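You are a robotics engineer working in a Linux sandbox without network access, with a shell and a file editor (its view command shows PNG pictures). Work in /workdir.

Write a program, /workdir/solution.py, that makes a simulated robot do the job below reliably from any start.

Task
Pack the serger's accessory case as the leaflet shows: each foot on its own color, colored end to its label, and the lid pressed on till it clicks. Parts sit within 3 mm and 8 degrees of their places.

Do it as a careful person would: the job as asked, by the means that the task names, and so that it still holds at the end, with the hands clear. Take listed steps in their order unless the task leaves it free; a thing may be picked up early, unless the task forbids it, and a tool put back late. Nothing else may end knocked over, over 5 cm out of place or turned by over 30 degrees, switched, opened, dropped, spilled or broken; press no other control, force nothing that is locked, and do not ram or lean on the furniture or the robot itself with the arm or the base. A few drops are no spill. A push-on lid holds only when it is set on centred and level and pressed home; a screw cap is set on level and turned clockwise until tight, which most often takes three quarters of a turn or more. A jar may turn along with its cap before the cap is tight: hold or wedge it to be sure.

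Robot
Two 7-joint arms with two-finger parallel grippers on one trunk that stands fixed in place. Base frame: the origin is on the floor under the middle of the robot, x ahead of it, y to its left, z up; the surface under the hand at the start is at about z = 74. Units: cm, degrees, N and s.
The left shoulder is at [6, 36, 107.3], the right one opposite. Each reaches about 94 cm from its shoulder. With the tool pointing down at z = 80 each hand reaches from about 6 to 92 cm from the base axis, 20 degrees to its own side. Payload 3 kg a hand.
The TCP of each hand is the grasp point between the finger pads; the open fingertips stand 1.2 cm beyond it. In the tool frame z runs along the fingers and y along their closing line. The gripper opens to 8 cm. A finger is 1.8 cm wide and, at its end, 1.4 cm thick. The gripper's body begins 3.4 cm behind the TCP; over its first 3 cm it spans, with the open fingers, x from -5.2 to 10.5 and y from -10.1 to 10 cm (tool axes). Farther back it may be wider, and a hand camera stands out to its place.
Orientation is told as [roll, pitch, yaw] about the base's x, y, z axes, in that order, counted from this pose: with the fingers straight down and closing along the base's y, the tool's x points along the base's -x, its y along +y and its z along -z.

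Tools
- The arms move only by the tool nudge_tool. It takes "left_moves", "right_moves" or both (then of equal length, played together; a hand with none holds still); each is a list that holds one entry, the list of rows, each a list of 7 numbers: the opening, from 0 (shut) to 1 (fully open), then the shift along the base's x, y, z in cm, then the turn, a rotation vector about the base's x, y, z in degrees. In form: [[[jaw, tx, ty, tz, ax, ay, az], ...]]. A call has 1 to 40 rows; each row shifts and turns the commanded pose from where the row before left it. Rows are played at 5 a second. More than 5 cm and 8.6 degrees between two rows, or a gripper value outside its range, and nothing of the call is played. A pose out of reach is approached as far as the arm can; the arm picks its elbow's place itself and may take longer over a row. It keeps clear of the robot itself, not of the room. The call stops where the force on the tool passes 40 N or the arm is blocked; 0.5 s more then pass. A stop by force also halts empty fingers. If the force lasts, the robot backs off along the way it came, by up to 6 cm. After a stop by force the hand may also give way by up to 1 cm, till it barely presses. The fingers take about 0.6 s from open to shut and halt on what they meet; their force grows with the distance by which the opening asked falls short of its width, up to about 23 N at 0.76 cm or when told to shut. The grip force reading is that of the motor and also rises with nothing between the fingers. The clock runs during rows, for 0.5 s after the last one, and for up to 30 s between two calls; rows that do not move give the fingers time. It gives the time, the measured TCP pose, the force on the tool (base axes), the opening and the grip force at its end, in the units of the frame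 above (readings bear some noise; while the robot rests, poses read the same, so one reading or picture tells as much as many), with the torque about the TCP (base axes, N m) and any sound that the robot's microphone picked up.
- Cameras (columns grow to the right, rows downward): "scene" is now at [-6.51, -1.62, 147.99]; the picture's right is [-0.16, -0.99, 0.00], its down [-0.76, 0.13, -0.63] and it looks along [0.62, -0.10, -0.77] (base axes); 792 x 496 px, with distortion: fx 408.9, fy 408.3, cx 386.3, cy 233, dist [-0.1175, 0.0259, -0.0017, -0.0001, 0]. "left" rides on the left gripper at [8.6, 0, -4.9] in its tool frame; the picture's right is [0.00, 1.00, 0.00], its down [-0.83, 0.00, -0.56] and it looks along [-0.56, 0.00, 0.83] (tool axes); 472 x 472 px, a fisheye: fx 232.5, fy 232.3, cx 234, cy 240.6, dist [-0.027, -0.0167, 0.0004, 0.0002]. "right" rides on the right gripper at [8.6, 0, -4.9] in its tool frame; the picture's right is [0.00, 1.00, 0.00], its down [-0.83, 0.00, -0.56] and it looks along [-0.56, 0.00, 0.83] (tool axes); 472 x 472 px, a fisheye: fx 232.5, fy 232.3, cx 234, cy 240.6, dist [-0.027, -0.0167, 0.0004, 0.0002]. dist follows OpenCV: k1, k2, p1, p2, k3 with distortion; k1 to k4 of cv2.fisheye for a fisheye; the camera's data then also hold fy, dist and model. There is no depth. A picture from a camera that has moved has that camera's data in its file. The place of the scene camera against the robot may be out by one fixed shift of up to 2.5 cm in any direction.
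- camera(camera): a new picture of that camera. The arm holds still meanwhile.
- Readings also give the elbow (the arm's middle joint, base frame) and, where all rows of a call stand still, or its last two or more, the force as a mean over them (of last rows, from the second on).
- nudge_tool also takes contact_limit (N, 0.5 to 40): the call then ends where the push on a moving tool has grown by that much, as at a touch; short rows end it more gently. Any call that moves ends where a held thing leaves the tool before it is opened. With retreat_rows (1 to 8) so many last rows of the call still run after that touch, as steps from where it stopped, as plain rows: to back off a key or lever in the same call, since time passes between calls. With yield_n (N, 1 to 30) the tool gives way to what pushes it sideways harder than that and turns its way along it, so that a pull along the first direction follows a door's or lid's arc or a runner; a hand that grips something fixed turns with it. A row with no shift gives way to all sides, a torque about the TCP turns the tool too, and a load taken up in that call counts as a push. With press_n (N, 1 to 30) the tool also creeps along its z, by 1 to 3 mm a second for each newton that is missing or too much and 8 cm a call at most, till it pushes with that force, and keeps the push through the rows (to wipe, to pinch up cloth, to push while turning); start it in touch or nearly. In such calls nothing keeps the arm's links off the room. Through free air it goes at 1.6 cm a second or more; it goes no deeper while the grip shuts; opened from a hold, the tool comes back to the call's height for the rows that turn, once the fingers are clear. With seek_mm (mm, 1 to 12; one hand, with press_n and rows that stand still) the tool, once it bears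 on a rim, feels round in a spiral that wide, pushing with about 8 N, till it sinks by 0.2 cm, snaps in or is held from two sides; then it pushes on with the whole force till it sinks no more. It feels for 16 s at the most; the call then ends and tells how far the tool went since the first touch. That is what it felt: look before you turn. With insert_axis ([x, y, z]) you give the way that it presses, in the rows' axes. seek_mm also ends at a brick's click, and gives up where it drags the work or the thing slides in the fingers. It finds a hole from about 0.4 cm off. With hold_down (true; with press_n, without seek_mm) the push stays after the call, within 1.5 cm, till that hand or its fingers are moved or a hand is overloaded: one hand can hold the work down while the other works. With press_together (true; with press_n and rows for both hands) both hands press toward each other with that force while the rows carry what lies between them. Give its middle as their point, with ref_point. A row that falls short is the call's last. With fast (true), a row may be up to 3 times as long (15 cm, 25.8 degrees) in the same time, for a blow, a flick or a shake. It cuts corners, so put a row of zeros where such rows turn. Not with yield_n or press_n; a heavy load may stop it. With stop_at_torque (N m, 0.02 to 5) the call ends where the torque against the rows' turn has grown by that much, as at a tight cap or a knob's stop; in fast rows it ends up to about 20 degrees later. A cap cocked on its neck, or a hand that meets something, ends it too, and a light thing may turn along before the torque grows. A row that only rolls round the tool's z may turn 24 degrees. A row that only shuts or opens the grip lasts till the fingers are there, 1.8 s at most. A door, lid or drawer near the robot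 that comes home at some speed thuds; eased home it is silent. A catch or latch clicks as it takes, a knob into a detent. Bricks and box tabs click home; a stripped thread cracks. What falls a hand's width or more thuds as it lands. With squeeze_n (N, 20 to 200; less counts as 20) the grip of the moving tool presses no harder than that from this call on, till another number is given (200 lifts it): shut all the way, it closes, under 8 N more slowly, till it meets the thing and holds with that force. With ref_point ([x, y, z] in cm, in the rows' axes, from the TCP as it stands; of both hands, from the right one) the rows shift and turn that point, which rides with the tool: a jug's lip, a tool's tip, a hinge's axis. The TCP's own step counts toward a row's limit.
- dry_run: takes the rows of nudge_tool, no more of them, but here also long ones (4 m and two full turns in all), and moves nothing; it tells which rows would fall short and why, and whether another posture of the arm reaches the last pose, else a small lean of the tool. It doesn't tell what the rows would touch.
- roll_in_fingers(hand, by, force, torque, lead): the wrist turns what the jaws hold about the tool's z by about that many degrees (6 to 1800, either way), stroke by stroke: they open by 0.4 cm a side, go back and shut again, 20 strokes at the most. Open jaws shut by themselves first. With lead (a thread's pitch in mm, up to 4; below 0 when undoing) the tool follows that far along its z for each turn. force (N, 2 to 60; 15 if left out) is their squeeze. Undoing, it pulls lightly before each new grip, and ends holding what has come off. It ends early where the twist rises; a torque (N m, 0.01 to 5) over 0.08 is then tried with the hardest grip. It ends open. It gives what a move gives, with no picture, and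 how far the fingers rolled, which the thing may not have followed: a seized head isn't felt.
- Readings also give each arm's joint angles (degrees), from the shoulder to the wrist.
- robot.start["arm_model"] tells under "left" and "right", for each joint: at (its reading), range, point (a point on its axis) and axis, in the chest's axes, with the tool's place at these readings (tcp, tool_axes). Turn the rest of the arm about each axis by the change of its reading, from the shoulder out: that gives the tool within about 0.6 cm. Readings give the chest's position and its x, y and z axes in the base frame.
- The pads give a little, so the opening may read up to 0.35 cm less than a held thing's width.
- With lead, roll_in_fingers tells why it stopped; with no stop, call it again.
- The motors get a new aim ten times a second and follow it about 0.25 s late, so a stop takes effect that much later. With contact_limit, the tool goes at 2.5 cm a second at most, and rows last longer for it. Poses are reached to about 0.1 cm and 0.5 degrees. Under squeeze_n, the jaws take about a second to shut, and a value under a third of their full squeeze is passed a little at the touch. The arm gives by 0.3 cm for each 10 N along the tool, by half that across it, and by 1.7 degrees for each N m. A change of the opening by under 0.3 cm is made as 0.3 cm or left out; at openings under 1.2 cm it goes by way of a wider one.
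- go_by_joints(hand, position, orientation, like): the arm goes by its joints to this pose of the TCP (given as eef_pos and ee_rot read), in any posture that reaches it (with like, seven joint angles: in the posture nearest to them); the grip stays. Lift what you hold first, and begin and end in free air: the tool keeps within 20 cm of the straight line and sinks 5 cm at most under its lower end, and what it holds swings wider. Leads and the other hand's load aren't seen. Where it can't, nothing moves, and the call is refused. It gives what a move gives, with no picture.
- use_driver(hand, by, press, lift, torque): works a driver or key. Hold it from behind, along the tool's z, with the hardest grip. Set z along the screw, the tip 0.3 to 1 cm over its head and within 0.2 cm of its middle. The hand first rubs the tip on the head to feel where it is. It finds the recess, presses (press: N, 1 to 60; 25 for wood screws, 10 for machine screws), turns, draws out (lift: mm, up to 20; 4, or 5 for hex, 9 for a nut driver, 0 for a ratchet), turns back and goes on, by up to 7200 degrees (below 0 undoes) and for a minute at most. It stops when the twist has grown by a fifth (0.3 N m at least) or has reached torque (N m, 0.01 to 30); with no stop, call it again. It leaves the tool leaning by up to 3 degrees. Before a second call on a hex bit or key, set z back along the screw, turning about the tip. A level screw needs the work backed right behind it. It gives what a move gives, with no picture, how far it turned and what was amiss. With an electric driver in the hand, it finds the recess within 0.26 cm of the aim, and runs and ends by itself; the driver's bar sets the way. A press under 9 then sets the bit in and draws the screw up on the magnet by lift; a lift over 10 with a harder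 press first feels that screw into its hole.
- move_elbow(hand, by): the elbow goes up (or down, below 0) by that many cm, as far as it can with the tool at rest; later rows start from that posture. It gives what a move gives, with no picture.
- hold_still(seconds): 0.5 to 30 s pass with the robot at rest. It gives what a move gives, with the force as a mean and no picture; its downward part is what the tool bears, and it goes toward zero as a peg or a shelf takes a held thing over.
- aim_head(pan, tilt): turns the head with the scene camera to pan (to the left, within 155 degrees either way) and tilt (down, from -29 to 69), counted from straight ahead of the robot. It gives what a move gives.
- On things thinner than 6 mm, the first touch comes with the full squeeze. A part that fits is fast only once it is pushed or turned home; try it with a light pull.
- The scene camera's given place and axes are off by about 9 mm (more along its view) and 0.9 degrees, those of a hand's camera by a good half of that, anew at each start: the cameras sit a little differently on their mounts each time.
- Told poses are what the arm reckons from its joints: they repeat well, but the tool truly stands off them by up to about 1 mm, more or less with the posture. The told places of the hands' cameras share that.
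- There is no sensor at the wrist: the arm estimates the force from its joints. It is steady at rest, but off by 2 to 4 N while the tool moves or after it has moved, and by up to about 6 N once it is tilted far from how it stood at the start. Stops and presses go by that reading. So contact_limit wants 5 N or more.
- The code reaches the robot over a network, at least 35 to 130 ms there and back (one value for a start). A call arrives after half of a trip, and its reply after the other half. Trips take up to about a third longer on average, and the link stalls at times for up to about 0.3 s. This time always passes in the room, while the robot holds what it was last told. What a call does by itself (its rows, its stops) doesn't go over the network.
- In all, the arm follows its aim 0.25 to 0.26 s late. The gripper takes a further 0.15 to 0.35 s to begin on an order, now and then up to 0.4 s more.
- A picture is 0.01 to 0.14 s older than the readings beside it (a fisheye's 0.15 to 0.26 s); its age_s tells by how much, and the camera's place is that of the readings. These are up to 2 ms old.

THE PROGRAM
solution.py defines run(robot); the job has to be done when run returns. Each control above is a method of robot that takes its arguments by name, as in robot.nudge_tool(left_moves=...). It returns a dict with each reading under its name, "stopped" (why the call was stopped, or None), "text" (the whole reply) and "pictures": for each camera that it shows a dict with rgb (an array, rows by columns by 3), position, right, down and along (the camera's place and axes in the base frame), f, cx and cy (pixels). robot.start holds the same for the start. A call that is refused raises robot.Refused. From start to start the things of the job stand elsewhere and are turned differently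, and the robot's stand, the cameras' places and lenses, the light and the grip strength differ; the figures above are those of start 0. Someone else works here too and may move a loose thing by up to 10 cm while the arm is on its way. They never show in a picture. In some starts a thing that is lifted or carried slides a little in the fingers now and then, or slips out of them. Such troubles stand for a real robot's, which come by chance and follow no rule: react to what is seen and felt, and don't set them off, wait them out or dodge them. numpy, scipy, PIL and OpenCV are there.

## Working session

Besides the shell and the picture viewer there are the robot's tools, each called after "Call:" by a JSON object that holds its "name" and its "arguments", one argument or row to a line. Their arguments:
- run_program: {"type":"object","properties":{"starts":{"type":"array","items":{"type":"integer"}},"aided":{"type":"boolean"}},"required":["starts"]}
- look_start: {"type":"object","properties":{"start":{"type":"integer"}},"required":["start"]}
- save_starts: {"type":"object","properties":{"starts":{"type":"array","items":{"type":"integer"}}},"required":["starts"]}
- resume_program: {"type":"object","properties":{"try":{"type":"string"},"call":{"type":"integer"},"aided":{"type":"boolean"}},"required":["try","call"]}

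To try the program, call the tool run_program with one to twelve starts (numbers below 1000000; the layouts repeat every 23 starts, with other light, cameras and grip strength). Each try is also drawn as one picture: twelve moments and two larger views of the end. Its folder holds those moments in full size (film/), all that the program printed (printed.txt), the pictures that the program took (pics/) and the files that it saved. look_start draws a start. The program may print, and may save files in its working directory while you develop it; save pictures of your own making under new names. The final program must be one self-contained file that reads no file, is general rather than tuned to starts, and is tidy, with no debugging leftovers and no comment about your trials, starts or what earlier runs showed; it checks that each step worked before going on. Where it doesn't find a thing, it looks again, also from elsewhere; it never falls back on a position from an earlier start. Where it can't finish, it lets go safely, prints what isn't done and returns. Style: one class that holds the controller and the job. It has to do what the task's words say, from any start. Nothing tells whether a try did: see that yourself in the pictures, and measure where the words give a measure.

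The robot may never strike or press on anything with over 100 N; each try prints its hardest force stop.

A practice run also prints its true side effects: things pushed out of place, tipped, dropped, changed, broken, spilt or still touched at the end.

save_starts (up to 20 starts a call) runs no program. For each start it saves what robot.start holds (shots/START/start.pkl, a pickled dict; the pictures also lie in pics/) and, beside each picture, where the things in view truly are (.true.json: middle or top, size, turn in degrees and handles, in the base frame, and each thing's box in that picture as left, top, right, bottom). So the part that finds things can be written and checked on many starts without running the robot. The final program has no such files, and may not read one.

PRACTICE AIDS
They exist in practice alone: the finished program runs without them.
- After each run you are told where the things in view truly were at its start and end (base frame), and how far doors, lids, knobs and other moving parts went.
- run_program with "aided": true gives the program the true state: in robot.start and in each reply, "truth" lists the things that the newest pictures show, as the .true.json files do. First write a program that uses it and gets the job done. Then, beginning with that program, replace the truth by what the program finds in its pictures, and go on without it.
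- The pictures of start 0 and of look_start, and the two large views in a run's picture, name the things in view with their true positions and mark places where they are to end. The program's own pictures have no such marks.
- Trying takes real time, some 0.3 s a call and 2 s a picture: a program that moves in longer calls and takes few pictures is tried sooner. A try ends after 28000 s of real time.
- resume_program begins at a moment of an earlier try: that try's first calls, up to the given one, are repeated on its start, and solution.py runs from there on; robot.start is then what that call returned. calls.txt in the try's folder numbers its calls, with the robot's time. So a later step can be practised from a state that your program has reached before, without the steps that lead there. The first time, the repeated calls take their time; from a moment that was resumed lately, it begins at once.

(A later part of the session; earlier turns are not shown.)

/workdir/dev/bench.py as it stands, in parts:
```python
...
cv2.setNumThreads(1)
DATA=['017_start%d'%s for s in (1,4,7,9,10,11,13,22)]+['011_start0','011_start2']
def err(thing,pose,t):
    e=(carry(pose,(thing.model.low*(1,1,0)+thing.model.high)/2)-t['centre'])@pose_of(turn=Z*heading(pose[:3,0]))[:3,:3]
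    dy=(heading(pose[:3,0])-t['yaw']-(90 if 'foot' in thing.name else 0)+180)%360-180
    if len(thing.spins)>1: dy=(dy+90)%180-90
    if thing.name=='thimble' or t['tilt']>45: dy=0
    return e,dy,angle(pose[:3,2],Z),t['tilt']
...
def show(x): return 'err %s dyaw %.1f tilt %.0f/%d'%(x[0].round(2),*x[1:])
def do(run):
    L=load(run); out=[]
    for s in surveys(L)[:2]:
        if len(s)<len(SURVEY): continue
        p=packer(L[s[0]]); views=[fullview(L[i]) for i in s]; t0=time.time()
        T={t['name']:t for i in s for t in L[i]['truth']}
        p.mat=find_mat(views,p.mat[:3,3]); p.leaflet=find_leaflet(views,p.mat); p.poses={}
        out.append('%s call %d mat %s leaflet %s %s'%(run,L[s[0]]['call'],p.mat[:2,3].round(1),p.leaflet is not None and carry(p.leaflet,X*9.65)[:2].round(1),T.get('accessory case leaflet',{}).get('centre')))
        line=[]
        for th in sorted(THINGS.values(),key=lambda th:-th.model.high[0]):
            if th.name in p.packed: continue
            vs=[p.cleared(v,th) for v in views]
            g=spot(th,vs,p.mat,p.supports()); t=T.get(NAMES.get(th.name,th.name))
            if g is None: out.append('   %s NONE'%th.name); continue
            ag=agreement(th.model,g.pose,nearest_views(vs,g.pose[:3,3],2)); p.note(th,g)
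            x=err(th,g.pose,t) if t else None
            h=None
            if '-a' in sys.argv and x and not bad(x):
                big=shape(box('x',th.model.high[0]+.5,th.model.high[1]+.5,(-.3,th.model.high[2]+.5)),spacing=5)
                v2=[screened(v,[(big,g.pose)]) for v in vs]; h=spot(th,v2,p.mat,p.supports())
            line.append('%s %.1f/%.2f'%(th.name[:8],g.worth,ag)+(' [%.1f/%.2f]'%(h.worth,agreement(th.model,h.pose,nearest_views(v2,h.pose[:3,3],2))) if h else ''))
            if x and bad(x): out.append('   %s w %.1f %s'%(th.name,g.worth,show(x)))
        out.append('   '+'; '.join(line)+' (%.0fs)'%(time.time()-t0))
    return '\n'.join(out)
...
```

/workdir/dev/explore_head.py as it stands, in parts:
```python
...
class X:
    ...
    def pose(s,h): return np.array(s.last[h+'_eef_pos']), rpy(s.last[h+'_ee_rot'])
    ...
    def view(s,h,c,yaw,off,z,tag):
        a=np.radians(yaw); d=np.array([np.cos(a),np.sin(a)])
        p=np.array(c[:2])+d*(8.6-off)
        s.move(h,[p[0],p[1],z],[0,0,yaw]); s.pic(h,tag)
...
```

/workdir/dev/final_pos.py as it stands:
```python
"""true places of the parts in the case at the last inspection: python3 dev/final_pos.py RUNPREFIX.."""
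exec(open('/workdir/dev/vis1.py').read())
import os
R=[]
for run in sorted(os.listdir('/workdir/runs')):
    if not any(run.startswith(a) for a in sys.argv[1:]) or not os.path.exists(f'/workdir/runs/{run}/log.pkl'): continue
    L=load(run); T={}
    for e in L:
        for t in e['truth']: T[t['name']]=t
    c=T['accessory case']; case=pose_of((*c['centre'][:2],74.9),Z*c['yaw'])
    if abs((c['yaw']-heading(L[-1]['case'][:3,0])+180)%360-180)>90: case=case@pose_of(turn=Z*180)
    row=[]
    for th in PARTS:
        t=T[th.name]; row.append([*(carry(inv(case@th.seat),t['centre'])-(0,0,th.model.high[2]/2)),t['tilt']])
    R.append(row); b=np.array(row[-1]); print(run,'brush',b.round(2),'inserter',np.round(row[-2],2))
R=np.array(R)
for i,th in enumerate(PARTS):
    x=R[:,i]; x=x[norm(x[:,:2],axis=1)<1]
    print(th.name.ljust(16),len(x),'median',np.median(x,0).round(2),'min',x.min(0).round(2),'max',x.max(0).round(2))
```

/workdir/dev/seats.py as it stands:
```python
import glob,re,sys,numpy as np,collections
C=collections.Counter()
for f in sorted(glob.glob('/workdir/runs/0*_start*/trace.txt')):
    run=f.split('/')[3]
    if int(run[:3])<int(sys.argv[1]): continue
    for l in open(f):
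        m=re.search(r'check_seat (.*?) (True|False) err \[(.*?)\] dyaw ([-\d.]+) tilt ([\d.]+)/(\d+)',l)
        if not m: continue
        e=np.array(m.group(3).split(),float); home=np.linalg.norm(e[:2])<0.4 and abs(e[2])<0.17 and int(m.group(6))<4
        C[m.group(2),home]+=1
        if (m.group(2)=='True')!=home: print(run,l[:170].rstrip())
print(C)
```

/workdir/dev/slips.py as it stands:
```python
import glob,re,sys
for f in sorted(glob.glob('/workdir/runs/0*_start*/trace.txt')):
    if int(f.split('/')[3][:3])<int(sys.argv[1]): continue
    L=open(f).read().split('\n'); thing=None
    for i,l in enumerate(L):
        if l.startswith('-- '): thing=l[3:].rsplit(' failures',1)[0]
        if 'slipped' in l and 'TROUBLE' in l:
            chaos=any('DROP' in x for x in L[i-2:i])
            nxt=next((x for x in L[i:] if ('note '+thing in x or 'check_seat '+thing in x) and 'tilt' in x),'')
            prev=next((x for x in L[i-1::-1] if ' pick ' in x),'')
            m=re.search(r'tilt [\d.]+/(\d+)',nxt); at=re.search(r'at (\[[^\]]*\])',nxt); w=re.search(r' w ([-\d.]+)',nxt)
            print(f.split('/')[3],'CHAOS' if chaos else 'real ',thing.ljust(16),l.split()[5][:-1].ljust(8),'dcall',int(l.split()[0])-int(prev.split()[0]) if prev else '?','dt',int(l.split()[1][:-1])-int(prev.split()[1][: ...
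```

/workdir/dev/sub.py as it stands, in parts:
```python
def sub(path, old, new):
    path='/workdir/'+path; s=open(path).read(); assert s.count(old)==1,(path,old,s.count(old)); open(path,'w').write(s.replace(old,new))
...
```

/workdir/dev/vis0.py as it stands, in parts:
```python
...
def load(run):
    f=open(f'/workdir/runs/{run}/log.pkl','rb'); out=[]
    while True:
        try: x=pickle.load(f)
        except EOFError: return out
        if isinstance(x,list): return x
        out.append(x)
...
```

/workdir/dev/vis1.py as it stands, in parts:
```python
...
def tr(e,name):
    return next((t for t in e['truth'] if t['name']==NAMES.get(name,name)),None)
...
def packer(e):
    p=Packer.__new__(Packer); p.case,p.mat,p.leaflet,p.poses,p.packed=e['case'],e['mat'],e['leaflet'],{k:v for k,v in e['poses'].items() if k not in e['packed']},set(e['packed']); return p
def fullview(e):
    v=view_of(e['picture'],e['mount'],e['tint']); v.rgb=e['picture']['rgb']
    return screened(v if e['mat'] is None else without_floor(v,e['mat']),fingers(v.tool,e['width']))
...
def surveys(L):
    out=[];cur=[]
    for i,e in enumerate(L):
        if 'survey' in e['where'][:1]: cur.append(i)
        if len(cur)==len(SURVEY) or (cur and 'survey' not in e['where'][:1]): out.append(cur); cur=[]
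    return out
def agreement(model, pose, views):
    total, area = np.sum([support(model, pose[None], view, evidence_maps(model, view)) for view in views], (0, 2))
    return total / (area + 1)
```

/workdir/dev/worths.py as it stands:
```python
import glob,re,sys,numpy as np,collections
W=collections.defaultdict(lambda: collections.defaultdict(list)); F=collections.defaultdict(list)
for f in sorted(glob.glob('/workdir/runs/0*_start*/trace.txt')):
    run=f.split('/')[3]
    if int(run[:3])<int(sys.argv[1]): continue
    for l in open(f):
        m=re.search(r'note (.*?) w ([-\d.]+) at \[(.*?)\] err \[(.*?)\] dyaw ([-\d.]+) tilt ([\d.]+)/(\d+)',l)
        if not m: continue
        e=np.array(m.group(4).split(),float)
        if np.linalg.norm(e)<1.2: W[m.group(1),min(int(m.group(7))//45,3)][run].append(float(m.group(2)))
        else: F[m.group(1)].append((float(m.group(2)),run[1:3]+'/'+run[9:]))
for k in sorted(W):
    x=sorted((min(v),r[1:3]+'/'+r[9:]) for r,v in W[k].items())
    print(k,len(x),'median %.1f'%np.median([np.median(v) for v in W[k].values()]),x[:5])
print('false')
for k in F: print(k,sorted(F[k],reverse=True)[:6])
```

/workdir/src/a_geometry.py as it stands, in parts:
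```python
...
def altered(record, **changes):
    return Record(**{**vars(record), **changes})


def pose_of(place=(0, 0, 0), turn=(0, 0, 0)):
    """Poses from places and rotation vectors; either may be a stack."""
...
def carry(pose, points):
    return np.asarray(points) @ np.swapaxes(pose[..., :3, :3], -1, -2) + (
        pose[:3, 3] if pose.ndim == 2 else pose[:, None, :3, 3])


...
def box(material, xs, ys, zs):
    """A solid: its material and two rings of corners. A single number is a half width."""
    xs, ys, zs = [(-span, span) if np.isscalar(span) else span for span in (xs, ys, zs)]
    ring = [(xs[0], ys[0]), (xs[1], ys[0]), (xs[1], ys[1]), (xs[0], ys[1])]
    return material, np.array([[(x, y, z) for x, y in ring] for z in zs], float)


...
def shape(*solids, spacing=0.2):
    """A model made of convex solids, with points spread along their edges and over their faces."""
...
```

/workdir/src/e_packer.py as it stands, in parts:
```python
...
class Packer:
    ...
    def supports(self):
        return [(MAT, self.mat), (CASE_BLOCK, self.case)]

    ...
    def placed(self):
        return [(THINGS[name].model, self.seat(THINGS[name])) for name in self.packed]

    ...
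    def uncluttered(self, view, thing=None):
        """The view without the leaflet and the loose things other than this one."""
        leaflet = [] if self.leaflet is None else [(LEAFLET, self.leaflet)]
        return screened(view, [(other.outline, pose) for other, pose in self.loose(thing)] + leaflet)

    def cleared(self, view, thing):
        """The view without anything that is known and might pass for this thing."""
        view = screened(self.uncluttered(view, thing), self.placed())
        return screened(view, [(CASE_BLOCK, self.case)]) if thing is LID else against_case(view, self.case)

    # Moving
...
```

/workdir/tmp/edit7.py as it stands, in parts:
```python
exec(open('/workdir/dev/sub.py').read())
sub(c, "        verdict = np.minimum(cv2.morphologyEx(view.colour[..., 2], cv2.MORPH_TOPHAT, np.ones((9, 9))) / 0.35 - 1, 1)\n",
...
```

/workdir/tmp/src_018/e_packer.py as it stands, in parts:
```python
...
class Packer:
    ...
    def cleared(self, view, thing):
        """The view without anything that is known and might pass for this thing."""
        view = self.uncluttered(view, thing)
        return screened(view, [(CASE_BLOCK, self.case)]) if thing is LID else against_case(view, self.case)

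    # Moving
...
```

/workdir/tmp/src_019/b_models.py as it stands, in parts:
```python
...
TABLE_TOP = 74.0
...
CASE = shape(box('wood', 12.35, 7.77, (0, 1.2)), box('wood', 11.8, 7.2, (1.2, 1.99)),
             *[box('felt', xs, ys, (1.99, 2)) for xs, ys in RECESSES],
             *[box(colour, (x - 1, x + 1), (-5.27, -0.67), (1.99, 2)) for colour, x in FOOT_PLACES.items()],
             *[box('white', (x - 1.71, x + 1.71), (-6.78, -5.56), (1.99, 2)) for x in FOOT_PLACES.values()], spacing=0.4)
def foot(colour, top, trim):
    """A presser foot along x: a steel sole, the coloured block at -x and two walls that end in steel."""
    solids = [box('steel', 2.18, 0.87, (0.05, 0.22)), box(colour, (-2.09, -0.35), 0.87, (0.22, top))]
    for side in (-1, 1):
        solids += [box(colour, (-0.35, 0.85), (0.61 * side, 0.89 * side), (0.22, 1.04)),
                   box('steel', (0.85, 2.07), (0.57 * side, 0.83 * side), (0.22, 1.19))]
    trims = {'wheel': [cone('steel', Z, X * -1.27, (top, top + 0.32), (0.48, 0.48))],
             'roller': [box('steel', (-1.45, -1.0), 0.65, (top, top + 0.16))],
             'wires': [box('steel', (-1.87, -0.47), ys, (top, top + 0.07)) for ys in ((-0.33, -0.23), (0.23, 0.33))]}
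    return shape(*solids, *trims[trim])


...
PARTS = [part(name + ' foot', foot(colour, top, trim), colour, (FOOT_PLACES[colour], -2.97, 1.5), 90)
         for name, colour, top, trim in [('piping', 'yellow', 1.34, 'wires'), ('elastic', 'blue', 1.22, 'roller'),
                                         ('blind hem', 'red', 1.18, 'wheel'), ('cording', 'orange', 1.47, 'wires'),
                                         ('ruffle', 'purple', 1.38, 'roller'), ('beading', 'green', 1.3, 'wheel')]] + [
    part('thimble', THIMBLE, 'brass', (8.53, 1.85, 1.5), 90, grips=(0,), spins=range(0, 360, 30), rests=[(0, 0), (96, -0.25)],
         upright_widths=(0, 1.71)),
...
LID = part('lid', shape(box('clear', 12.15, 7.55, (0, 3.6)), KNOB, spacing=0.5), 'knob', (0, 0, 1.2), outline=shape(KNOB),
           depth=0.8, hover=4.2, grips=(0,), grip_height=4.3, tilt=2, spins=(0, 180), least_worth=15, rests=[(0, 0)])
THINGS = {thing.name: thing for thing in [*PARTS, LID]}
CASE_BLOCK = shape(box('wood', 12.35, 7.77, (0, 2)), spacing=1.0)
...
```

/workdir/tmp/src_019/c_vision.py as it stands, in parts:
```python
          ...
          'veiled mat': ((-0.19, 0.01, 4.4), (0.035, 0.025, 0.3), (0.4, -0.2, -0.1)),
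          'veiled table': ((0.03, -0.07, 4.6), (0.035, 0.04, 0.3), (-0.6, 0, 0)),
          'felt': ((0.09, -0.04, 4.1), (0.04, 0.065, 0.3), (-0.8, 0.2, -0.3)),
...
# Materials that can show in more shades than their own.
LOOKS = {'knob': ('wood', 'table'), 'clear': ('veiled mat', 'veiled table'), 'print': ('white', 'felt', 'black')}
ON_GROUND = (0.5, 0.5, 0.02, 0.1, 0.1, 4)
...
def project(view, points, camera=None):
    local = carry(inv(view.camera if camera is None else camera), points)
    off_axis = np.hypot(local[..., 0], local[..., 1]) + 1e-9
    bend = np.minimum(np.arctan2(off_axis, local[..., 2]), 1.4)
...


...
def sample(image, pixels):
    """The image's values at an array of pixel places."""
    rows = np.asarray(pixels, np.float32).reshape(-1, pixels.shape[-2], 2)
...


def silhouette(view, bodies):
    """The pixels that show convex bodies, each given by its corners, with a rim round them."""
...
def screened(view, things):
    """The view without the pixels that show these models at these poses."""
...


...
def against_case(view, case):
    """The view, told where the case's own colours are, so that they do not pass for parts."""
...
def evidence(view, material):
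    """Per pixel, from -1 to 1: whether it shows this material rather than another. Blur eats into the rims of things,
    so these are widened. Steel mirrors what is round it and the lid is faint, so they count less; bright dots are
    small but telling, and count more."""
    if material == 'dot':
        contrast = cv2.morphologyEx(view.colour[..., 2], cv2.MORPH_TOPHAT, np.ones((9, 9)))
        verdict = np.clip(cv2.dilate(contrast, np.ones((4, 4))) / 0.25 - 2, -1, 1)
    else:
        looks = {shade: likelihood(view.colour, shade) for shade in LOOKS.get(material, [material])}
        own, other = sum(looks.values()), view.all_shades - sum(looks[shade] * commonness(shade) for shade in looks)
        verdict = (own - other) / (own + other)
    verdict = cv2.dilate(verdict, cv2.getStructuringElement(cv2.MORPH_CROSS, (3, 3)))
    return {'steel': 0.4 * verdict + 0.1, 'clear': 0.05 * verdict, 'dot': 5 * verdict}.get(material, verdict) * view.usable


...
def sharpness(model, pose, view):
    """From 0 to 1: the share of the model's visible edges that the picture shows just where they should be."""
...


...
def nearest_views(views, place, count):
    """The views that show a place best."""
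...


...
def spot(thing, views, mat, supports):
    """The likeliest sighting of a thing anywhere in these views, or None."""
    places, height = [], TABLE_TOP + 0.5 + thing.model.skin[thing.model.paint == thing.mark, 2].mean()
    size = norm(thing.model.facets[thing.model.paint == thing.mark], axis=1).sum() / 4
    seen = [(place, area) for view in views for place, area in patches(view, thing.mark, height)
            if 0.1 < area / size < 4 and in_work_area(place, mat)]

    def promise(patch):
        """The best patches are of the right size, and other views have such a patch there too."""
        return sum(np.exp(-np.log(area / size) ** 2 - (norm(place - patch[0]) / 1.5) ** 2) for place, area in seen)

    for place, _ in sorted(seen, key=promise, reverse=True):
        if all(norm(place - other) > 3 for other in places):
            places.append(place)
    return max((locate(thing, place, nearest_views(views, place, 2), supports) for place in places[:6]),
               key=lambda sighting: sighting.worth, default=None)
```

```bash
cd /workdir && cp -r src tmp/src_023
cat > tmp/v1.py <<'EOF'
exec(open('/workdir/dev/vis1.py').read())
for run,c0 in [('023_start49',640),('023_start59',566),('021_start54',676)]:
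    L=load(run); C=[];K=[]
    for e in L:
        if not c0<e['call']<c0+(20 if run[2]=='1' else 70): continue
        t=tr(e,'lid')
        if not t: continue
        v=fullview(e); lid=pose_of((*t['centre'][:2],t['centre'][2]-2.8),Z*t['yaw'])
        inner=shape(box('x',10,5.5,(2,3.6)),spacing=5)
        cover=silhouette(v,[carry(lid,inner.corners)])
        p=packer(e); v2=screened(v,p.placed()+[(LID.outline,lid)])
        pts=carry(e['case'],CASE.skin[(CASE.paint=='wood')&(CASE.skin[:,2]>1.9)]); px=project(v,pts)
        ok=(sample(v2.usable,px)>0)&(sample(cover,px)>0); C.append(sample(v.colour,px)[ok])
    C=np.vstack(C); print(run,len(C),np.median(C,0),1.48*np.median(abs(C-np.median(C,0)),0),np.corrcoef(C.T)[[0,0,1],[1,2,2]])
EOF
OMP_NUM_THREADS=1 python3 tmp/v1.py
```

```text
023_start49 7105 [ 0.067 -0.076  4.447] [0.017 0.032 0.195] [-0.848  0.357 -0.591]
023_start59 1679 [ 0.082 -0.105  4.603] [0.033 0.053 0.156] [-0.781  0.23  -0.381]
021_start54 520 [ 0.084 -0.108  4.874] [0.021 0.034 0.135] [-0.899  0.263 -0.468]
```

```bash
cd /workdir && cat dev/sub.py && cat > tmp/ed1.py <<'EOF'
exec(open('/workdir/dev/sub.py').read())
sub(b,'''    return shape(*solids, *trims[trim])
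''','''    model = shape(*solids, *trims[trim])
    model.paint = np.where(model.skin[:, 2] < 0.06, 'sole', model.paint)
    return model
''')
sub(c,'''          'veiled table': ((0.03, -0.07, 4.6), (0.035, 0.04, 0.3), (-0.6, 0, 0)),''','''          'veiled wood': ((0.05, -0.08, 4.6), (0.04, 0.045, 0.3), (-0.7, 0, 0)),''')
sub(c,'''LOOKS = {'knob': ('wood', 'table'), 'clear': ('veiled mat', 'veiled table'), 'print': ('white', 'felt', 'black')}''',
'''LOOKS = {'knob': ('wood', 'table'), 'clear': ('veiled mat', 'veiled wood'), 'print': ('white', 'felt', 'black'),
         'black': ('black', 'steel'), 'sole': ('steel', 'white')}''')
sub(c,'''    return {'steel': 0.4 * verdict + 0.1, 'clear': 0.05 * verdict, 'dot': 5 * verdict}.get(material, verdict) * view.usable''',
'''    gain, bias = {'steel': (0.4, 0.1), 'sole': (0.7, 0), 'clear': (0.05, 0), 'dot': (5, 0)}.get(material, (1, 0))
    return (gain * verdict + bias) * view.usable''')
sub(e,'''        view = screened(self.uncluttered(view, thing), self.placed())
        return screened(view, [(CASE_BLOCK, self.case)]) if thing is LID else against_case(view, self.case)
''','''        view = self.uncluttered(view, thing)
        return view if thing is LID else against_case(screened(view, self.placed()), self.case)
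''')
EOF
python3 tmp/ed1.py; cat > tmp/v2.py <<'EOF'
exec(open('/workdir/dev/bench.py').read().split("def do(")[0])
def job(a):
    run,name,c0,c1=a; L=load(run); th=THINGS[name]; out=[]
    for i,e in enumerate(L):
        t=tr(e,name)
        if not (c0<=e['call']<=c1) or not t or e['where'][0]=='survey': continue
        p=packer(e); v=fullview(e)
        if norm(project(v,np.array([t['centre']]))[0]-v.centre)>150: continue
        for g in ([th,altered(th,mark='sole')] if 'foot' in name else [th]):
            s=spot(g,[p.cleared(v,th)],p.mat,p.supports())
            out.append('%s %d %s %s %s'%(run,e['call'],e['where'][0][:10],g.mark,s and 'w %.1f sharp %.2f %s'%(s.worth,sharpness(th.outline,s.pose,v),show(err(th,s.pose,t)))))
    return '\n'.join(out)
with Pool(2) as P:
    for r in P.imap(job,[('023_start49','lid',640,665),('023_start59','lid',566,580),('021_start54','lid',676,692),('023_start50','piping foot',119,222),('023_start58','piping foot',138,200),('023_start61','beading foot',340,350),('023_start49','cording foot',171,260),('023_start50','needle inserter',1053,1060)]): print(r,flush=True)
EOF
OMP_NUM_THREADS=1 python3 tmp/v2.py
```

```text
def sub(path, old, new):
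    path='/workdir/'+path; s=open(path).read(); assert s.count(old)==1,(path,old,s.count(old)); open(path,'w').write(s.replace(old,new))
def between(path, start, end, new):
    path='/workdir/'+path; s=open(path).read(); assert s.count(start)==1,(start,s.count(start)); i=s.index(start); j=s.index(end,i) if end else len(s); open(path,'w').write(s[:i]+new+s[j:])
a,b,c,d,e,tail='src/a_geometry.py','src/b_models.py','src/c_vision.py','src/d_planning.py','src/e_packer.py','dev/tail.py'
023_start49 641 find_case_ knob w 25.4 sharp 0.31 err [ 0.13  0.26 -0.01] dyaw -2.0 tilt 0/9
023_start49 644 approach knob w 25.8 sharp 0.46 err [ 0.24  0.4  -0.02] dyaw -2.0 tilt 0/9
023_start49 646 approach knob w 25.9 sharp 0.46 err [ 0.08  0.4  -0.02] dyaw 1.6 tilt 0/9
023_start49 648 hunt knob w 27.8 sharp 0.37 err [-0.17 -0.39 -0.01] dyaw 5.4 tilt 0/9
023_start49 650 find_case_ knob w 27.6 sharp 0.43 err [-0.04  0.4  -0.02] dyaw 1.8 tilt 0/9
023_start49 652 find_case_ knob w 24.9 sharp 0.62 err [ 0.04 -0.37 -0.01] dyaw 2.6 tilt 0/9
023_start49 654 find_case_ knob w 27.0 sharp 0.48 err [-0.06  0.42 -0.02] dyaw 1.9 tilt 0/9
023_start49 656 find_case_ knob w 24.2 sharp 0.68 err [-0.02  0.39 -0.01] dyaw 2.9 tilt 0/9
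023_start49 658 find_case_ knob w 27.4 sharp 0.40 err [-0.17 -0.42 -0.01] dyaw 4.4 tilt 0/9
023_start49 660 find_case_ knob w 25.5 sharp 0.62 err [ 0.01 -0.4  -0.01] dyaw 2.9 tilt 0/9
023_start49 662 find_case_ knob w 27.2 sharp 0.44 err [-0.28 -0.37 -0.02] dyaw 1.9 tilt 0/9
023_start49 664 find_case_ knob w 25.4 sharp 0.62 err [ 0.02 -0.37 -0.01] dyaw 2.3 tilt 0/9
023_start59 567 find_case_ knob w 27.1 sharp 0.18 err [ 0.27 -0.08  0.53] dyaw -3.1 tilt 5/9
023_start59 572 approach knob w 26.1 sharp 0.17 err [-0.02 -0.07  0.33] dyaw 1.7 tilt 3/9
023_start59 574 hunt knob w 27.9 sharp 0.20 err [-0.09 -0.12  0.25] dyaw 0.4 tilt 3/9
023_start59 576 find_case_ knob w 25.5 sharp 0.19 err [-0.02 -0.11  0.29] dyaw 1.2 tilt 3/9
021_start54 682 approach knob w 27.8 sharp 0.21 err [-0.02 -0.47  0.63] dyaw 0.3 tilt 3/7
021_start54 684 hunt knob w 29.9 sharp 0.34 err [ 0.06 -0.48  0.49] dyaw 1.6 tilt 2/7
021_start54 687 approach knob w 28.5 sharp 0.32 err [0.4  0.13 0.58] dyaw 0.5 tilt 0/7
021_start54 689 approach knob w 32.7 sharp 0.33 err [-0.06 -0.46  0.4 ] dyaw -1.2 tilt 4/7
021_start54 692 approach knob None
023_start50 121 find_case_ yellow None
023_start50 121 find_case_ sole w -2.3 sharp 0.25 err [-5.73  6.8   0.24] dyaw 0.0 tilt 90/180
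023_start50 147 find_case_ yellow None
023_start50 147 find_case_ sole w -1.6 sharp 0.33 err [-6.47 -1.45  1.53] dyaw 0.0 tilt 90/180
023_start50 173 look_at_se yellow w 3.6 sharp 0.58 err [-0.1  -0.05  0.05] dyaw 0.0 tilt 180/180
023_start50 173 look_at_se sole w 1.3 sharp 0.10 err [-28.73  -4.6   -2.66] dyaw 0.0 tilt 90/180
023_start50 175 look_at_se yellow w 3.5 sharp 0.57 err [-0.09 -0.07  0.06] dyaw 0.0 tilt 180/180
023_start50 175 look_at_se sole w -2.2 sharp 0.10 err [-14.38  -5.65  -1.9 ] dyaw 0.0 tilt 88/180
023_start50 180 approach yellow None
023_start50 180 approach sole w -1.6 sharp 0.29 err [ 1.76 -1.77  0.24] dyaw 0.0 tilt 90/180
023_start50 182 approach yellow None
023_start50 182 approach sole w -0.7 sharp 0.29 err [-1.4  -2.01  0.24] dyaw 0.0 tilt 90/180
023_start50 184 hunt yellow None
023_start50 184 hunt sole w 2.7 sharp 0.34 err [ 7.49 31.65 -2.66] dyaw 0.0 tilt 90/180
023_start50 186 find_case_ yellow None
023_start50 186 find_case_ sole w 3.7 sharp 0.28 err [ 3.45 31.87 -2.66] dyaw 0.0 tilt 90/180
023_start50 212 look_at_se yellow w 3.4 sharp 0.57 err [-0.06 -0.05  0.05] dyaw 0.0 tilt 180/180
023_start50 212 look_at_se sole w 1.1 sharp 0.15 err [-29.34  -3.45  -2.66] dyaw 0.0 tilt 90/180
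023_start50 214 look_at_se yellow w 3.6 sharp 0.59 err [-0.08 -0.05  0.06] dyaw 0.0 tilt 180/180
023_start50 214 look_at_se sole w -1.4 sharp 0.24 err [-5.45 -5.53  0.  ] dyaw 0.0 tilt 0/180
023_start50 217 approach yellow w 4.5 sharp 0.59 err [0.11 0.06 0.05] dyaw 0.0 tilt 180/180
023_start50 217 approach sole w 0.4 sharp 0.21 err [-4.8  28.64 -2.66] dyaw 0.0 tilt 90/180
023_start50 219 approach yellow w 2.7 sharp 0.69 err [-0.08 -0.01  0.06] dyaw 0.0 tilt 180/180
023_start50 219 approach sole w -1.7 sharp 0.20 err [-6.68 -1.13  0.  ] dyaw 0.0 tilt 0/180
023_start50 221 hunt yellow None
023_start50 221 hunt sole w 2.4 sharp 0.34 err [-2.68 40.05 -2.67] dyaw 0.0 tilt 90/180
023_start58 140 find_case_ yellow None
023_start58 140 find_case_ sole w 0.8 sharp 0.30 err [ 1.02 -0.09  0.06] dyaw 0.0 tilt 180/180
023_start58 166 find_case_ yellow None
023_start58 166 find_case_ sole w 1.2 sharp 0.32 err [-21.47  -1.23  -2.01] dyaw 0.0 tilt 0/180
023_start58 192 look_at_se yellow None
023_start58 192 look_at_se sole w 2.1 sharp 0.41 err [ 0.94 -0.11  0.05] dyaw 0.0 tilt 180/180
023_start58 194 look_at_se yellow None
023_start58 194 look_at_se sole w 1.0 sharp 0.60 err [0.03 0.01 0.05] dyaw 0.0 tilt 180/180
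023_start58 197 approach yellow w 2.7 sharp 0.57 err [0.01 0.05 0.05] dyaw 0.0 tilt 180/180
023_start58 197 approach sole None
023_start58 199 approach yellow w 3.9 sharp 0.74 err [0.04 0.02 0.06] dyaw 0.0 tilt 180/180
023_start58 199 approach sole w 0.4 sharp 0.45 err [-18.9   -2.75  -1.97] dyaw 0.0 tilt 180/180
023_start61 341 find_case_ green None
023_start61 341 find_case_ sole w 1.1 sharp 0.12 err [-9.68 19.24 -0.25] dyaw 0.0 tilt 180/180
023_start61 344 approach green None
023_start61 344 approach sole w -0.0 sharp 0.25 err [-30.84 -11.2    0.15] dyaw 0.0 tilt 90/180
023_start61 346 approach green None
023_start61 346 approach sole w 0.0 sharp 0.33 err [-35.35 -14.04   0.15] dyaw 0.0 tilt 90/180
023_start61 349 approach green w 3.6 sharp 0.34 err [-0.02  0.14  0.06] dyaw 0.0 tilt 180/180
023_start61 349 approach sole None
023_start49 173 find_case_ orange w 0.3 sharp 0.36 err [0.77 1.3  1.33] dyaw 0.0 tilt 90/90
023_start49 173 find_case_ sole w 2.0 sharp 0.11 err [15.33 34.83 -2.86] dyaw 0.0 tilt 90/90
023_start49 199 find_case_ orange w 0.5 sharp 0.49 err [ 0.57 -0.03  0.04] dyaw 0.0 tilt 90/90
023_start49 199 find_case_ sole w 1.7 sharp 0.69 err [ 0.11 -0.01  0.04] dyaw 0.0 tilt 90/90
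023_start49 227 look_at_se orange w 2.5 sharp 0.64 err [ 0.1  -0.1   0.04] dyaw 0.0 tilt 90/90
023_start49 227 look_at_se sole w 2.5 sharp 0.64 err [ 0.11 -0.1   0.04] dyaw 0.0 tilt 90/90
023_start49 229 look_at_se orange w 1.7 sharp 0.45 err [0.12 0.01 0.04] dyaw 0.0 tilt 90/90
023_start49 229 look_at_se sole w 1.8 sharp 0.44 err [ 0.15 -0.07  0.04] dyaw 0.0 tilt 90/90
023_start49 232 approach orange w 2.8 sharp 0.65 err [ 0.13 -0.08  0.04] dyaw 0.0 tilt 90/90
023_start49 232 approach sole w 2.6 sharp 0.61 err [ 0.13 -0.08  0.04] dyaw 0.0 tilt 90/90
023_start49 234 approach orange None
023_start49 234 approach sole w 0.4 sharp 0.42 err [0.14 0.06 0.04] dyaw 0.0 tilt 90/90
023_start49 236 hunt orange w 0.8 sharp 0.55 err [0.15 0.05 0.04] dyaw 0.0 tilt 90/90
023_start49 236 hunt sole w 0.9 sharp 0.55 err [0.16 0.04 0.04] dyaw 0.0 tilt 90/90
023_start49 238 find_case_ orange None
023_start49 238 find_case_ sole w 1.8 sharp 0.15 err [ 7.47 34.4  -2.86] dyaw 0.0 tilt 90/90
023_start50 1055 approach black w 10.1 sharp 0.54 err [-0.06  0.03 -0.04] dyaw 0.1 tilt 0/0
023_start50 1057 approach black w 9.7 sharp 0.56 err [ 0.07  0.03 -0.04] dyaw 0.3 tilt 0/0
023_start50 1059 hunt black w 9.7 sharp 0.68 err [ 0.19  0.04 -0.04] dyaw -0.1 tilt 0/0
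```

```bash
cd /workdir && cat > tmp/ed2.py <<'EOF'
exec(open('/workdir/dev/sub.py').read())
sub(c,'''    places, height = [], TABLE_TOP + 0.5 + thing.model.skin[thing.model.paint == thing.mark, 2].mean()
    size = norm(thing.model.facets[thing.model.paint == thing.mark], axis=1).sum() / 4
''','''    places, marked = [], thing.model.paint == thing.mark
    height = TABLE_TOP + 0.5 + max(thing.model.skin[marked, 2].mean(), 0.7)
    size = np.maximum(np.c_[thing.model.facets, -thing.model.facets][marked], 0).sum(0).max()
''')
EOF
python3 tmp/ed2.py; sed -i "s/altered(th,mark='sole')/altered(th,mark='sole',rests=[(180,1)])/; s/('023_start49','lid',640,665),('023_start59','lid',566,580),('021_start54','lid',676,692),//; s/,('023_start49','cording foot',171,260),('023_start50','needle inserter',1053,1060)//" tmp/v2.py;  OMP_NUM_THREADS=1 python3 tmp/v2.py | grep sole
```

```text
023_start50 121 find_case_ sole w 3.9 sharp 0.82 err [0.1  0.02 0.05] dyaw 0.0 tilt 180/180
023_start50 147 find_case_ sole w 3.7 sharp 0.62 err [-0.11  0.09  0.05] dyaw 0.0 tilt 180/180
023_start50 173 look_at_se sole w 3.9 sharp 0.57 err [-0.1  -0.05  0.05] dyaw 0.0 tilt 180/180
023_start50 175 look_at_se sole w 3.8 sharp 0.56 err [-0.09 -0.05  0.06] dyaw 0.0 tilt 180/180
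023_start50 180 approach sole w 4.2 sharp 0.62 err [-0.04  0.08  0.05] dyaw 0.0 tilt 180/180
023_start50 182 approach sole w 3.2 sharp 0.71 err [-0.09  0.02  0.05] dyaw 0.0 tilt 180/180
023_start50 184 hunt sole w 3.7 sharp 0.76 err [-0.12  0.08  0.05] dyaw 0.0 tilt 180/180
023_start50 186 find_case_ sole w 3.3 sharp 0.73 err [-0.1   0.1   0.05] dyaw 0.0 tilt 180/180
023_start50 212 look_at_se sole w 3.6 sharp 0.57 err [-0.06 -0.05  0.05] dyaw 0.0 tilt 180/180
023_start50 214 look_at_se sole w 3.9 sharp 0.59 err [-0.08 -0.04  0.06] dyaw 0.0 tilt 180/180
023_start50 217 approach sole w 4.7 sharp 0.59 err [0.1  0.06 0.05] dyaw 0.0 tilt 180/180
023_start50 219 approach sole w 2.8 sharp 0.69 err [-0.08 -0.01  0.06] dyaw 0.0 tilt 180/180
023_start50 221 hunt sole w 3.7 sharp 0.75 err [-0.11 -0.05  0.05] dyaw 0.0 tilt 180/180
023_start58 140 find_case_ sole w 3.6 sharp 0.63 err [0.09 0.04 0.05] dyaw 0.0 tilt 180/180
023_start58 166 find_case_ sole w 4.1 sharp 0.87 err [0.11 0.03 0.05] dyaw 0.0 tilt 180/180
023_start58 192 look_at_se sole w 3.3 sharp 0.56 err [0.01 0.06 0.05] dyaw 0.0 tilt 180/180
023_start58 194 look_at_se sole w 1.0 sharp 0.60 err [0.03 0.01 0.05] dyaw 0.0 tilt 180/180
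023_start58 197 approach sole w 2.9 sharp 0.57 err [0.01 0.07 0.05] dyaw 0.0 tilt 180/180
023_start58 199 approach sole w 3.9 sharp 0.74 err [0.05 0.02 0.06] dyaw 0.0 tilt 180/180
023_start61 341 find_case_ sole w 4.2 sharp 0.74 err [-0.02 -0.08  0.06] dyaw 0.0 tilt 180/180
023_start61 344 approach sole w 4.3 sharp 0.63 err [0.06 0.05 0.06] dyaw 0.0 tilt 180/180
023_start61 346 approach sole w 4.2 sharp 0.73 err [-0.01 -0.08  0.06] dyaw 0.0 tilt 180/180
023_start61 349 approach sole w -0.3 sharp 0.19 err [ 1.63 -0.01  0.07] dyaw 0.0 tilt 180/180
```

```bash
cd /workdir && python3 - <<'EOF'
s=open('dev/bench.py').read()
s=s.replace("DATA=['017_start%d'%s for s in (1,4,7,9,10,11,13,22)]+['011_start0','011_start2']","DATA=[r for r in sorted(os.listdir('/workdir/runs')) if r[:3] in ('019','021','023') and os.path.exists(f'/workdir/runs/{r}/log.pkl')]")
s=s.replace("for s in surveys(L)[:2]:","for s in surveys(L)[:1]:")
s=s.replace("""        out.append('   '+'; '.join(line)""","""        th=PARTS[0]; vs=[p.cleared(v,None) for v in views]; h=spot(altered(th,mark='sole',rests=[(180,1)]),vs,p.mat,p.supports())
        line.append('SOLE %s'%(h and '%.1f sharp %.2f at %s'%(h.worth,sharpness(th.model,h.pose,nearest_views(vs,h.pose[:3,3],1)[0]),h.pose[:2,3].round())))
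        out.append('   '+'; '.join(line)""")
s=s.replace("""line.append('%s %.1f/%.2f'%(th.name[:8],g.worth,ag)+(' [%.1f/%.2f]'%(h.worth,agreement(th.model,h.pose,nearest_views(v2,h.pose[:3,3],2))) if h else ''))""","""line.append('%s %.1f'%(th.name[:4]+th.name[-1],g.worth)+(' [%.1f]'%h.worth if h else ''))""")
s=s.replace("""        out.append('%s call %d mat %s leaflet %s %s'%(run,L[s[0]]['call'],p.mat[:2,3].round(1),p.leaflet is not None and carry(p.leaflet,X*9.65)[:2].round(1),T.get('accessory case leaflet',{}).get('centre')))
""","""        out.append(run)
""")
open('dev/bench.py','w').write(s)
EOF
OMP_NUM_THREADS=1 python3 dev/bench.py -a > tmp/bench_a.txt 2>&1; cat tmp/bench_a.txt
```

```text
Still running in the background as job /tmp/bash_jobs.1000/d091dac05c4e (pid 8439).
```

```bash
cd /workdir && sed -n 66,84p runs/023_start55/trace.txt | cut -c1-220; sed -n 168,185p runs/023_start59/trace.txt | cut -c1-220; sed -n 432,452p runs/023_start58/trace.txt | cut -c1-200;  sed -n 484,526p runs/023_start58/trace.txt | cut -c1-200
```

```text
 144   262s l measure_load held change [0.   0.   0.   0.   0.01 0.  ] err [-0.08  0.09  0.05] dyaw 1.1 tilt 0.1/0; goal [-0.08 -0.01  0.    0.1 ]; case err [-0.1  -0.05  0.  ] dyaw 0.2 tilt 0.0/0 (0.2s)
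 146   266s l press to 0.20: z 0.18 F 0.7 (0.0s)
 147   268s l press to -0.35: z -0.00 F 6.9 (0.0s)
 148   269s l press to -0.05: z 0.01 F 3.0 (0.0s)
 154   277s l check_seat blind hem foot True err [-0.06  0.2   0.05] dyaw 0.2 tilt 0.0/0 distinct True off  (0.1s)
-- cording foot failures 0
 155   277s l choose_plan RELOC ax1 skew 4 pitch 32 roll 0 open 3.2/1.8 str 71.2 tw -155 -> [64. 20.] pitch 32 tw -74 (0.5s)
 160   292s l note cording foot w 4.5 at [90.7 15.4 74. ] err [-0.07  0.09 -0.03] dyaw -0.4 tilt 0.0/0 (0.0s)
 161   292s l choose_plan RELOC ax1 skew 2 pitch 33 roll -0 open 3.5/1.8 str 71.0 tw -156 -> [64. 24.] pitch 33 tw -99 (0.6s)
 161   292s l TROUBLE in travel: the way is blocked
-- cording foot failures 1
 163   298s l find_case_again  (4.1s)
 164   298s l choose_plan RELOC ax1 skew 3 pitch 34 roll 1 open 3.1/1.8 str 71.0 tw -156 -> [64. 24.] pitch 34 tw -98 (0.6s)
 169   321s l note cording foot w 4.6 at [90.7 15.4 74. ] err [-0.1   0.11 -0.03] dyaw -0.5 tilt 0.0/0 (0.0s)
 170   321s l choose_plan RELOC ax1 skew 0 pitch 36 roll 0 open 5.9/1.8 str 70.9 tw -155 -> [64. 24.] pitch 36 tw -98 (0.7s)
 173   334s l note cording foot w 4.2 at [90.7 15.5 74. ] err [-0.11  0.11 -0.03] dyaw -0.5 tilt 0.0/0 (0.0s)
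 174   334s l choose_plan RELOC ax1 skew 0 pitch 36 roll 0 open 5.9/1.8 str 70.9 tw -155 -> [64. 24.] pitch 36 tw -98 (0.7s)
      shut 1.73
 178   343s l pick width 1.73/1.78 (0.0s)
 341   612s l check_seat thimble True err [-0.02 -0.15  0.  ] dyaw 0.0 tilt 0.0/0 distinct True off  (0.1s)
-- needle case failures 0
 342   612s l choose_plan direct ax1 skew 0 pitch -0 roll 0 open 2.7/1.5 str 71.0 tw -31 -> [68. -1.] pitch -0 tw -13 (0.1s)
 346   619s l note needle case w 9.6 at [80.8 11.  74.9] err [-0.01  0.07 -0.02] dyaw 0.4 tilt 0.0/0 (0.0s)
 347   619s l choose_plan direct ax1 skew 0 pitch -0 roll 0 open 2.7/1.5 str 70.8 tw -31 -> [68. -1.] pitch 0 tw -13 (0.1s)
 349   624s l note needle case w 9.2 at [80.8 11.  74.9] err [-0.    0.07 -0.02] dyaw 0.4 tilt 0.0/0 (0.0s)
 350   624s l choose_plan direct ax1 skew 0 pitch -0 roll 0 open 2.7/1.5 str 70.8 tw -31 -> [68. -1.] pitch 0 tw -13 (0.1s)
 352   629s l glide stopped [0.13 0.02 0.74] from goal F 1.0 (0.0s)
 352   629s l TROUBLE in pick: the fingers met something
-- needle case failures 1
 355   632s l find_case_again  (4.5s)
 356   632s l choose_plan direct ax1 skew 0 pitch -0 roll 0 open 2.1/1.5 str 70.7 tw -31 -> [68. -1.] pitch 0 tw -14 (0.1s)
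 360   642s l note needle case w 9.5 at [80.8 11.  74.9] err [-0.01  0.05 -0.02] dyaw 0.7 tilt 0.0/0 (0.0s)
 361   642s l choose_plan direct ax1 skew 0 pitch -0 roll 0 open 2.1/1.5 str 70.7 tw -31 -> [68. -1.] pitch 0 tw -14 (0.1s)
 363   648s l note needle case w 9.1 at [80.8 11.  74.9] err [-0.01  0.05 -0.02] dyaw 0.8 tilt 0.0/0 (0.0s)
 364   648s l choose_plan direct ax1 skew 0 pitch -0 roll 0 open 2.1/1.5 str 70.7 tw -31 -> [68. -1.] pitch 0 tw -14 (0.1s)
      shut 1.51
 368   654s l pick width 1.51/1.52 (0.0s)
      DROP needle case at [1.9 1.8 6.5]
 803  1604s l TROUBLE in travel: it slipped from the fingers
-- needle case failures 1
 806  1606s l find_case_again  (3.8s)
 807  1606s l choose_plan RELOC ax1 skew 0 pitch -2 roll -0 open 4.1/1.5 str 60.9 tw -22 -> [55.  0.] pitch -2 tw -9 (0.6s)
 811  1616s l note needle case w 8.3 at [67.4  6.1 76.9] err [-0.06 -0.04 -0.08] dyaw -0.6 tilt 0.0/90 (0.0s)
 812  1616s l choose_plan RELOC ax1 skew 0 pitch 4 roll -0 open 3.9/1.5 str 60.7 tw -20 -> [52.  4.] pitch 4 tw 114 (0.7s)
 814  1622s l note needle case w 7.3 at [67.4  5.8 76.9] err [-0.22  0.03 -0.08] dyaw -0.9 tilt 0.0/90 (0.0s)
 815  1622s l choose_plan RELOC ax1 skew 0 pitch -2 roll -0 open 4.1/1.5 str 60.0 tw -22 -> [55.  0.] pitch -2 tw -9 (0.6s)
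      shut 1.44
 819  1629s l pick width 1.44/1.52 (0.0s)
-- needle case failures 0
 825  1637s l choose_plan direct ax1 skew 0 pitch -0 roll 0 open 3.9/1.5 str 53.1 tw -9 -> [69.  6.] pitch 0 tw -21 (0.1s)
 829  1642s l note needle case w 8.5 at [55.1  0.4 74. ] err [-0.08  0.07 -0.08] dyaw 1.3 tilt 0.0/90 (0.0s)
 830  1642s l choose_plan direct ax1 skew 0 pitch -0 roll 0 open 3.9/1.5 str 52.9 tw -8 -> [69.  6.] pitch -0 tw -21 (0.1s)
 832  1646s l note needle case w 7.4 at [55.1  0.4 74. ] err [ 0.07 -0.07 -0.08] dyaw 1.4 tilt 0.0/90 (0.0s)
 833  1646s l choose_plan direct ax1 skew 0 pitch -0 roll 0 open 3.9/1.5 str 52.9 tw -8 -> [69.  6.] pitch -0 tw -21 (0.1s)
      shut 1.44
 837  1654s l TROUBLE in pick: it does not sit in the fingers as it should
-- needle case failures 1
 840  1657s l find_case_again  (4.3s)
-- oil bottle failures 1
 902  1757s l find_case_again  (5.2s)
 906  1768s l check_seat oil bottle True err [0.03 0.01 0.05] dyaw -1.0 tilt 0.0/0 distinct True off  (0.2s)
-- needle inserter failures 0
 907  1768s l choose_plan direct ax1 skew 0 pitch -0 roll 0 open 3.6/1.2 str 68.0 tw -45 -> [65. 10.] pitch -0 tw -23 (0.1s)
 911  1776s l note needle inserter w 10.5 at [81.9 31.8 74.9] err [ 0.05 -0.01  0.01] dyaw 0.3 tilt 0.0/0 (0.0s)
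 912  1776s l choose_plan direct ax1 skew 0 pitch -0 roll 0 open 3.6/1.2 str 67.9 tw -45 -> [65. 10.] pitch 0 tw -23 (0.1s)
 914  1781s l note needle inserter w 10.0 at [81.9 31.8 74.9] err [ 0.04 -0.01  0.01] dyaw 0.3 tilt 0.0/0 (0.0s)
 915  1781s l choose_plan direct ax1 skew 0 pitch -0 roll 0 open 3.6/1.2 str 67.9 tw -45 -> [65. 10.] pitch 0 tw -23 (0.1s)
      shut 1.12
 919  1790s l pick width 1.12/1.20 (0.0s)
 921  1793s l measure_load held change [-0.   -0.05  0.    0.   -0.    0.01] err [ 0.03 -0.09 -0.1 ] dyaw -0.8 tilt 0.3/0; goal [-0.04  0.02  0.   -0.07]; case err [ 0.08 -0.11  0.  ] dyaw 0.1 tilt 0.
 923  1797s l press to 0.20: z 0.22 F 0.3 (0.0s)
 924  1799s l press to -0.35: z -0.12 F 6.4 (0.0s)
 925  1801s l press to -0.17: z -0.12 F 3.0 (0.0s)
 931  1808s l check_seat needle inserter True err [0.03 0.02 0.  ] dyaw 0.2 tilt 0.0/0 distinct True off  (0.1s)
-- looper brush failures 0
 932  1808s l choose_plan SLIDE at [3.53 0.22 2.75] by [1.3  9.92] pitch 45 str 70.8 (2.0s)
 936  1826s l note looper brush w 9.8 at [93.1 22.2 74. ] err [-0.02 -0.04 -0.08] dyaw 0.5 tilt 0.0/0 (0.0s)
 937  1826s l choose_plan SLIDE at [3.53 0.22 2.75] by [1.31 9.91] pitch 45 str 70.8 (3.4s)
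 939  1838s l note looper brush w 7.0 at [93.1 22.2 74. ] err [-0.02 -0.04 -0.08] dyaw 0.5 tilt 0.0/0 (0.0s)
 940  1838s l choose_plan SLIDE at [3.53 0.22 2.75] by [1.3  9.91] pitch 45 str 70.8 (3.3s)
 943  1848s l press to -0.20: z -0.09 F 2.3 (0.0s)
-- looper brush failures 0
 947  1854s l choose_plan RELOC ax1 skew 68 pitch 38 roll 0 open 8.0/1.2 str 71.5 tw -115 -> [67. 28.] pitch 38 tw -24 (0.5s)
 951  1866s l note looper brush w 10.0 at [94.5 31.8 74. ] err [ 0.02  0.02 -0.08] dyaw -0.3 tilt 0.0/0 (0.0s)
 952  1866s l choose_plan RELOC ax1 skew 68 pitch 38 roll 0 open 8.0/1.2 str 71.4 tw -114 -> [67. 28.] pitch 38 tw -24 (0.6s)
 954  1875s l note looper brush w 8.6 at [94.5 31.8 74. ] err [ 0.02  0.02 -0.08] dyaw -0.3 tilt 0.0/0 (0.0s)
 955  1875s l choose_plan RELOC ax1 skew 68 pitch 38 roll 0 open 8.0/1.2 str 71.4 tw -114 -> [67. 28.] pitch 38 tw -24 (0.6s)
      shut 1.12
      ! 959 stopped in row 2 (left hand): the held thing left the tool; the commanded pose is now None []
 959  1884s l TROUBLE in glide: it slipped from the fingers
-- looper brush failures 1
 962  1888s l find_case_again  (7.4s)
 963  1888s l choose_plan RELOC ax1 skew 1 pitch 30 roll 0 open 3.8/1.2 str 71.5 tw -116 -> [67. 28.] pitch 30 tw -26 (0.8s)
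 965  1899s l note looper brush w 9.6 at [94.9 30.4 75.9] err [ 1.98 -0.16  1.67] dyaw -179.8 tilt 17.0/90 (0.0s)
 966  1899s l choose_plan RELOC ax1 skew 14 pitch 35 roll 1 open 3.7/1.2 str 71.4 tw -120 -> [70. 28.] pitch 24 tw 99 (0.8s)
 968  1902s l note looper brush w 8.1 at [95.1 30.4 75.5] err [ 1.68 -0.12  1.27] dyaw -179.9 tilt 13.2/90 (0.0s)
 969  1902s l choose_plan RELOC ax1 skew 6 pitch 39 roll -6 open 3.6/1.2 str 71.4 tw -123 -> [70. 28.] pitch 34 tw 97 (0.8s)
      shut 0.0
 973  1911s l TROUBLE in pick: it does not sit in the fingers as it should
-- looper brush failures 2
 976  1914s l find_case_again  (7.2s)
```

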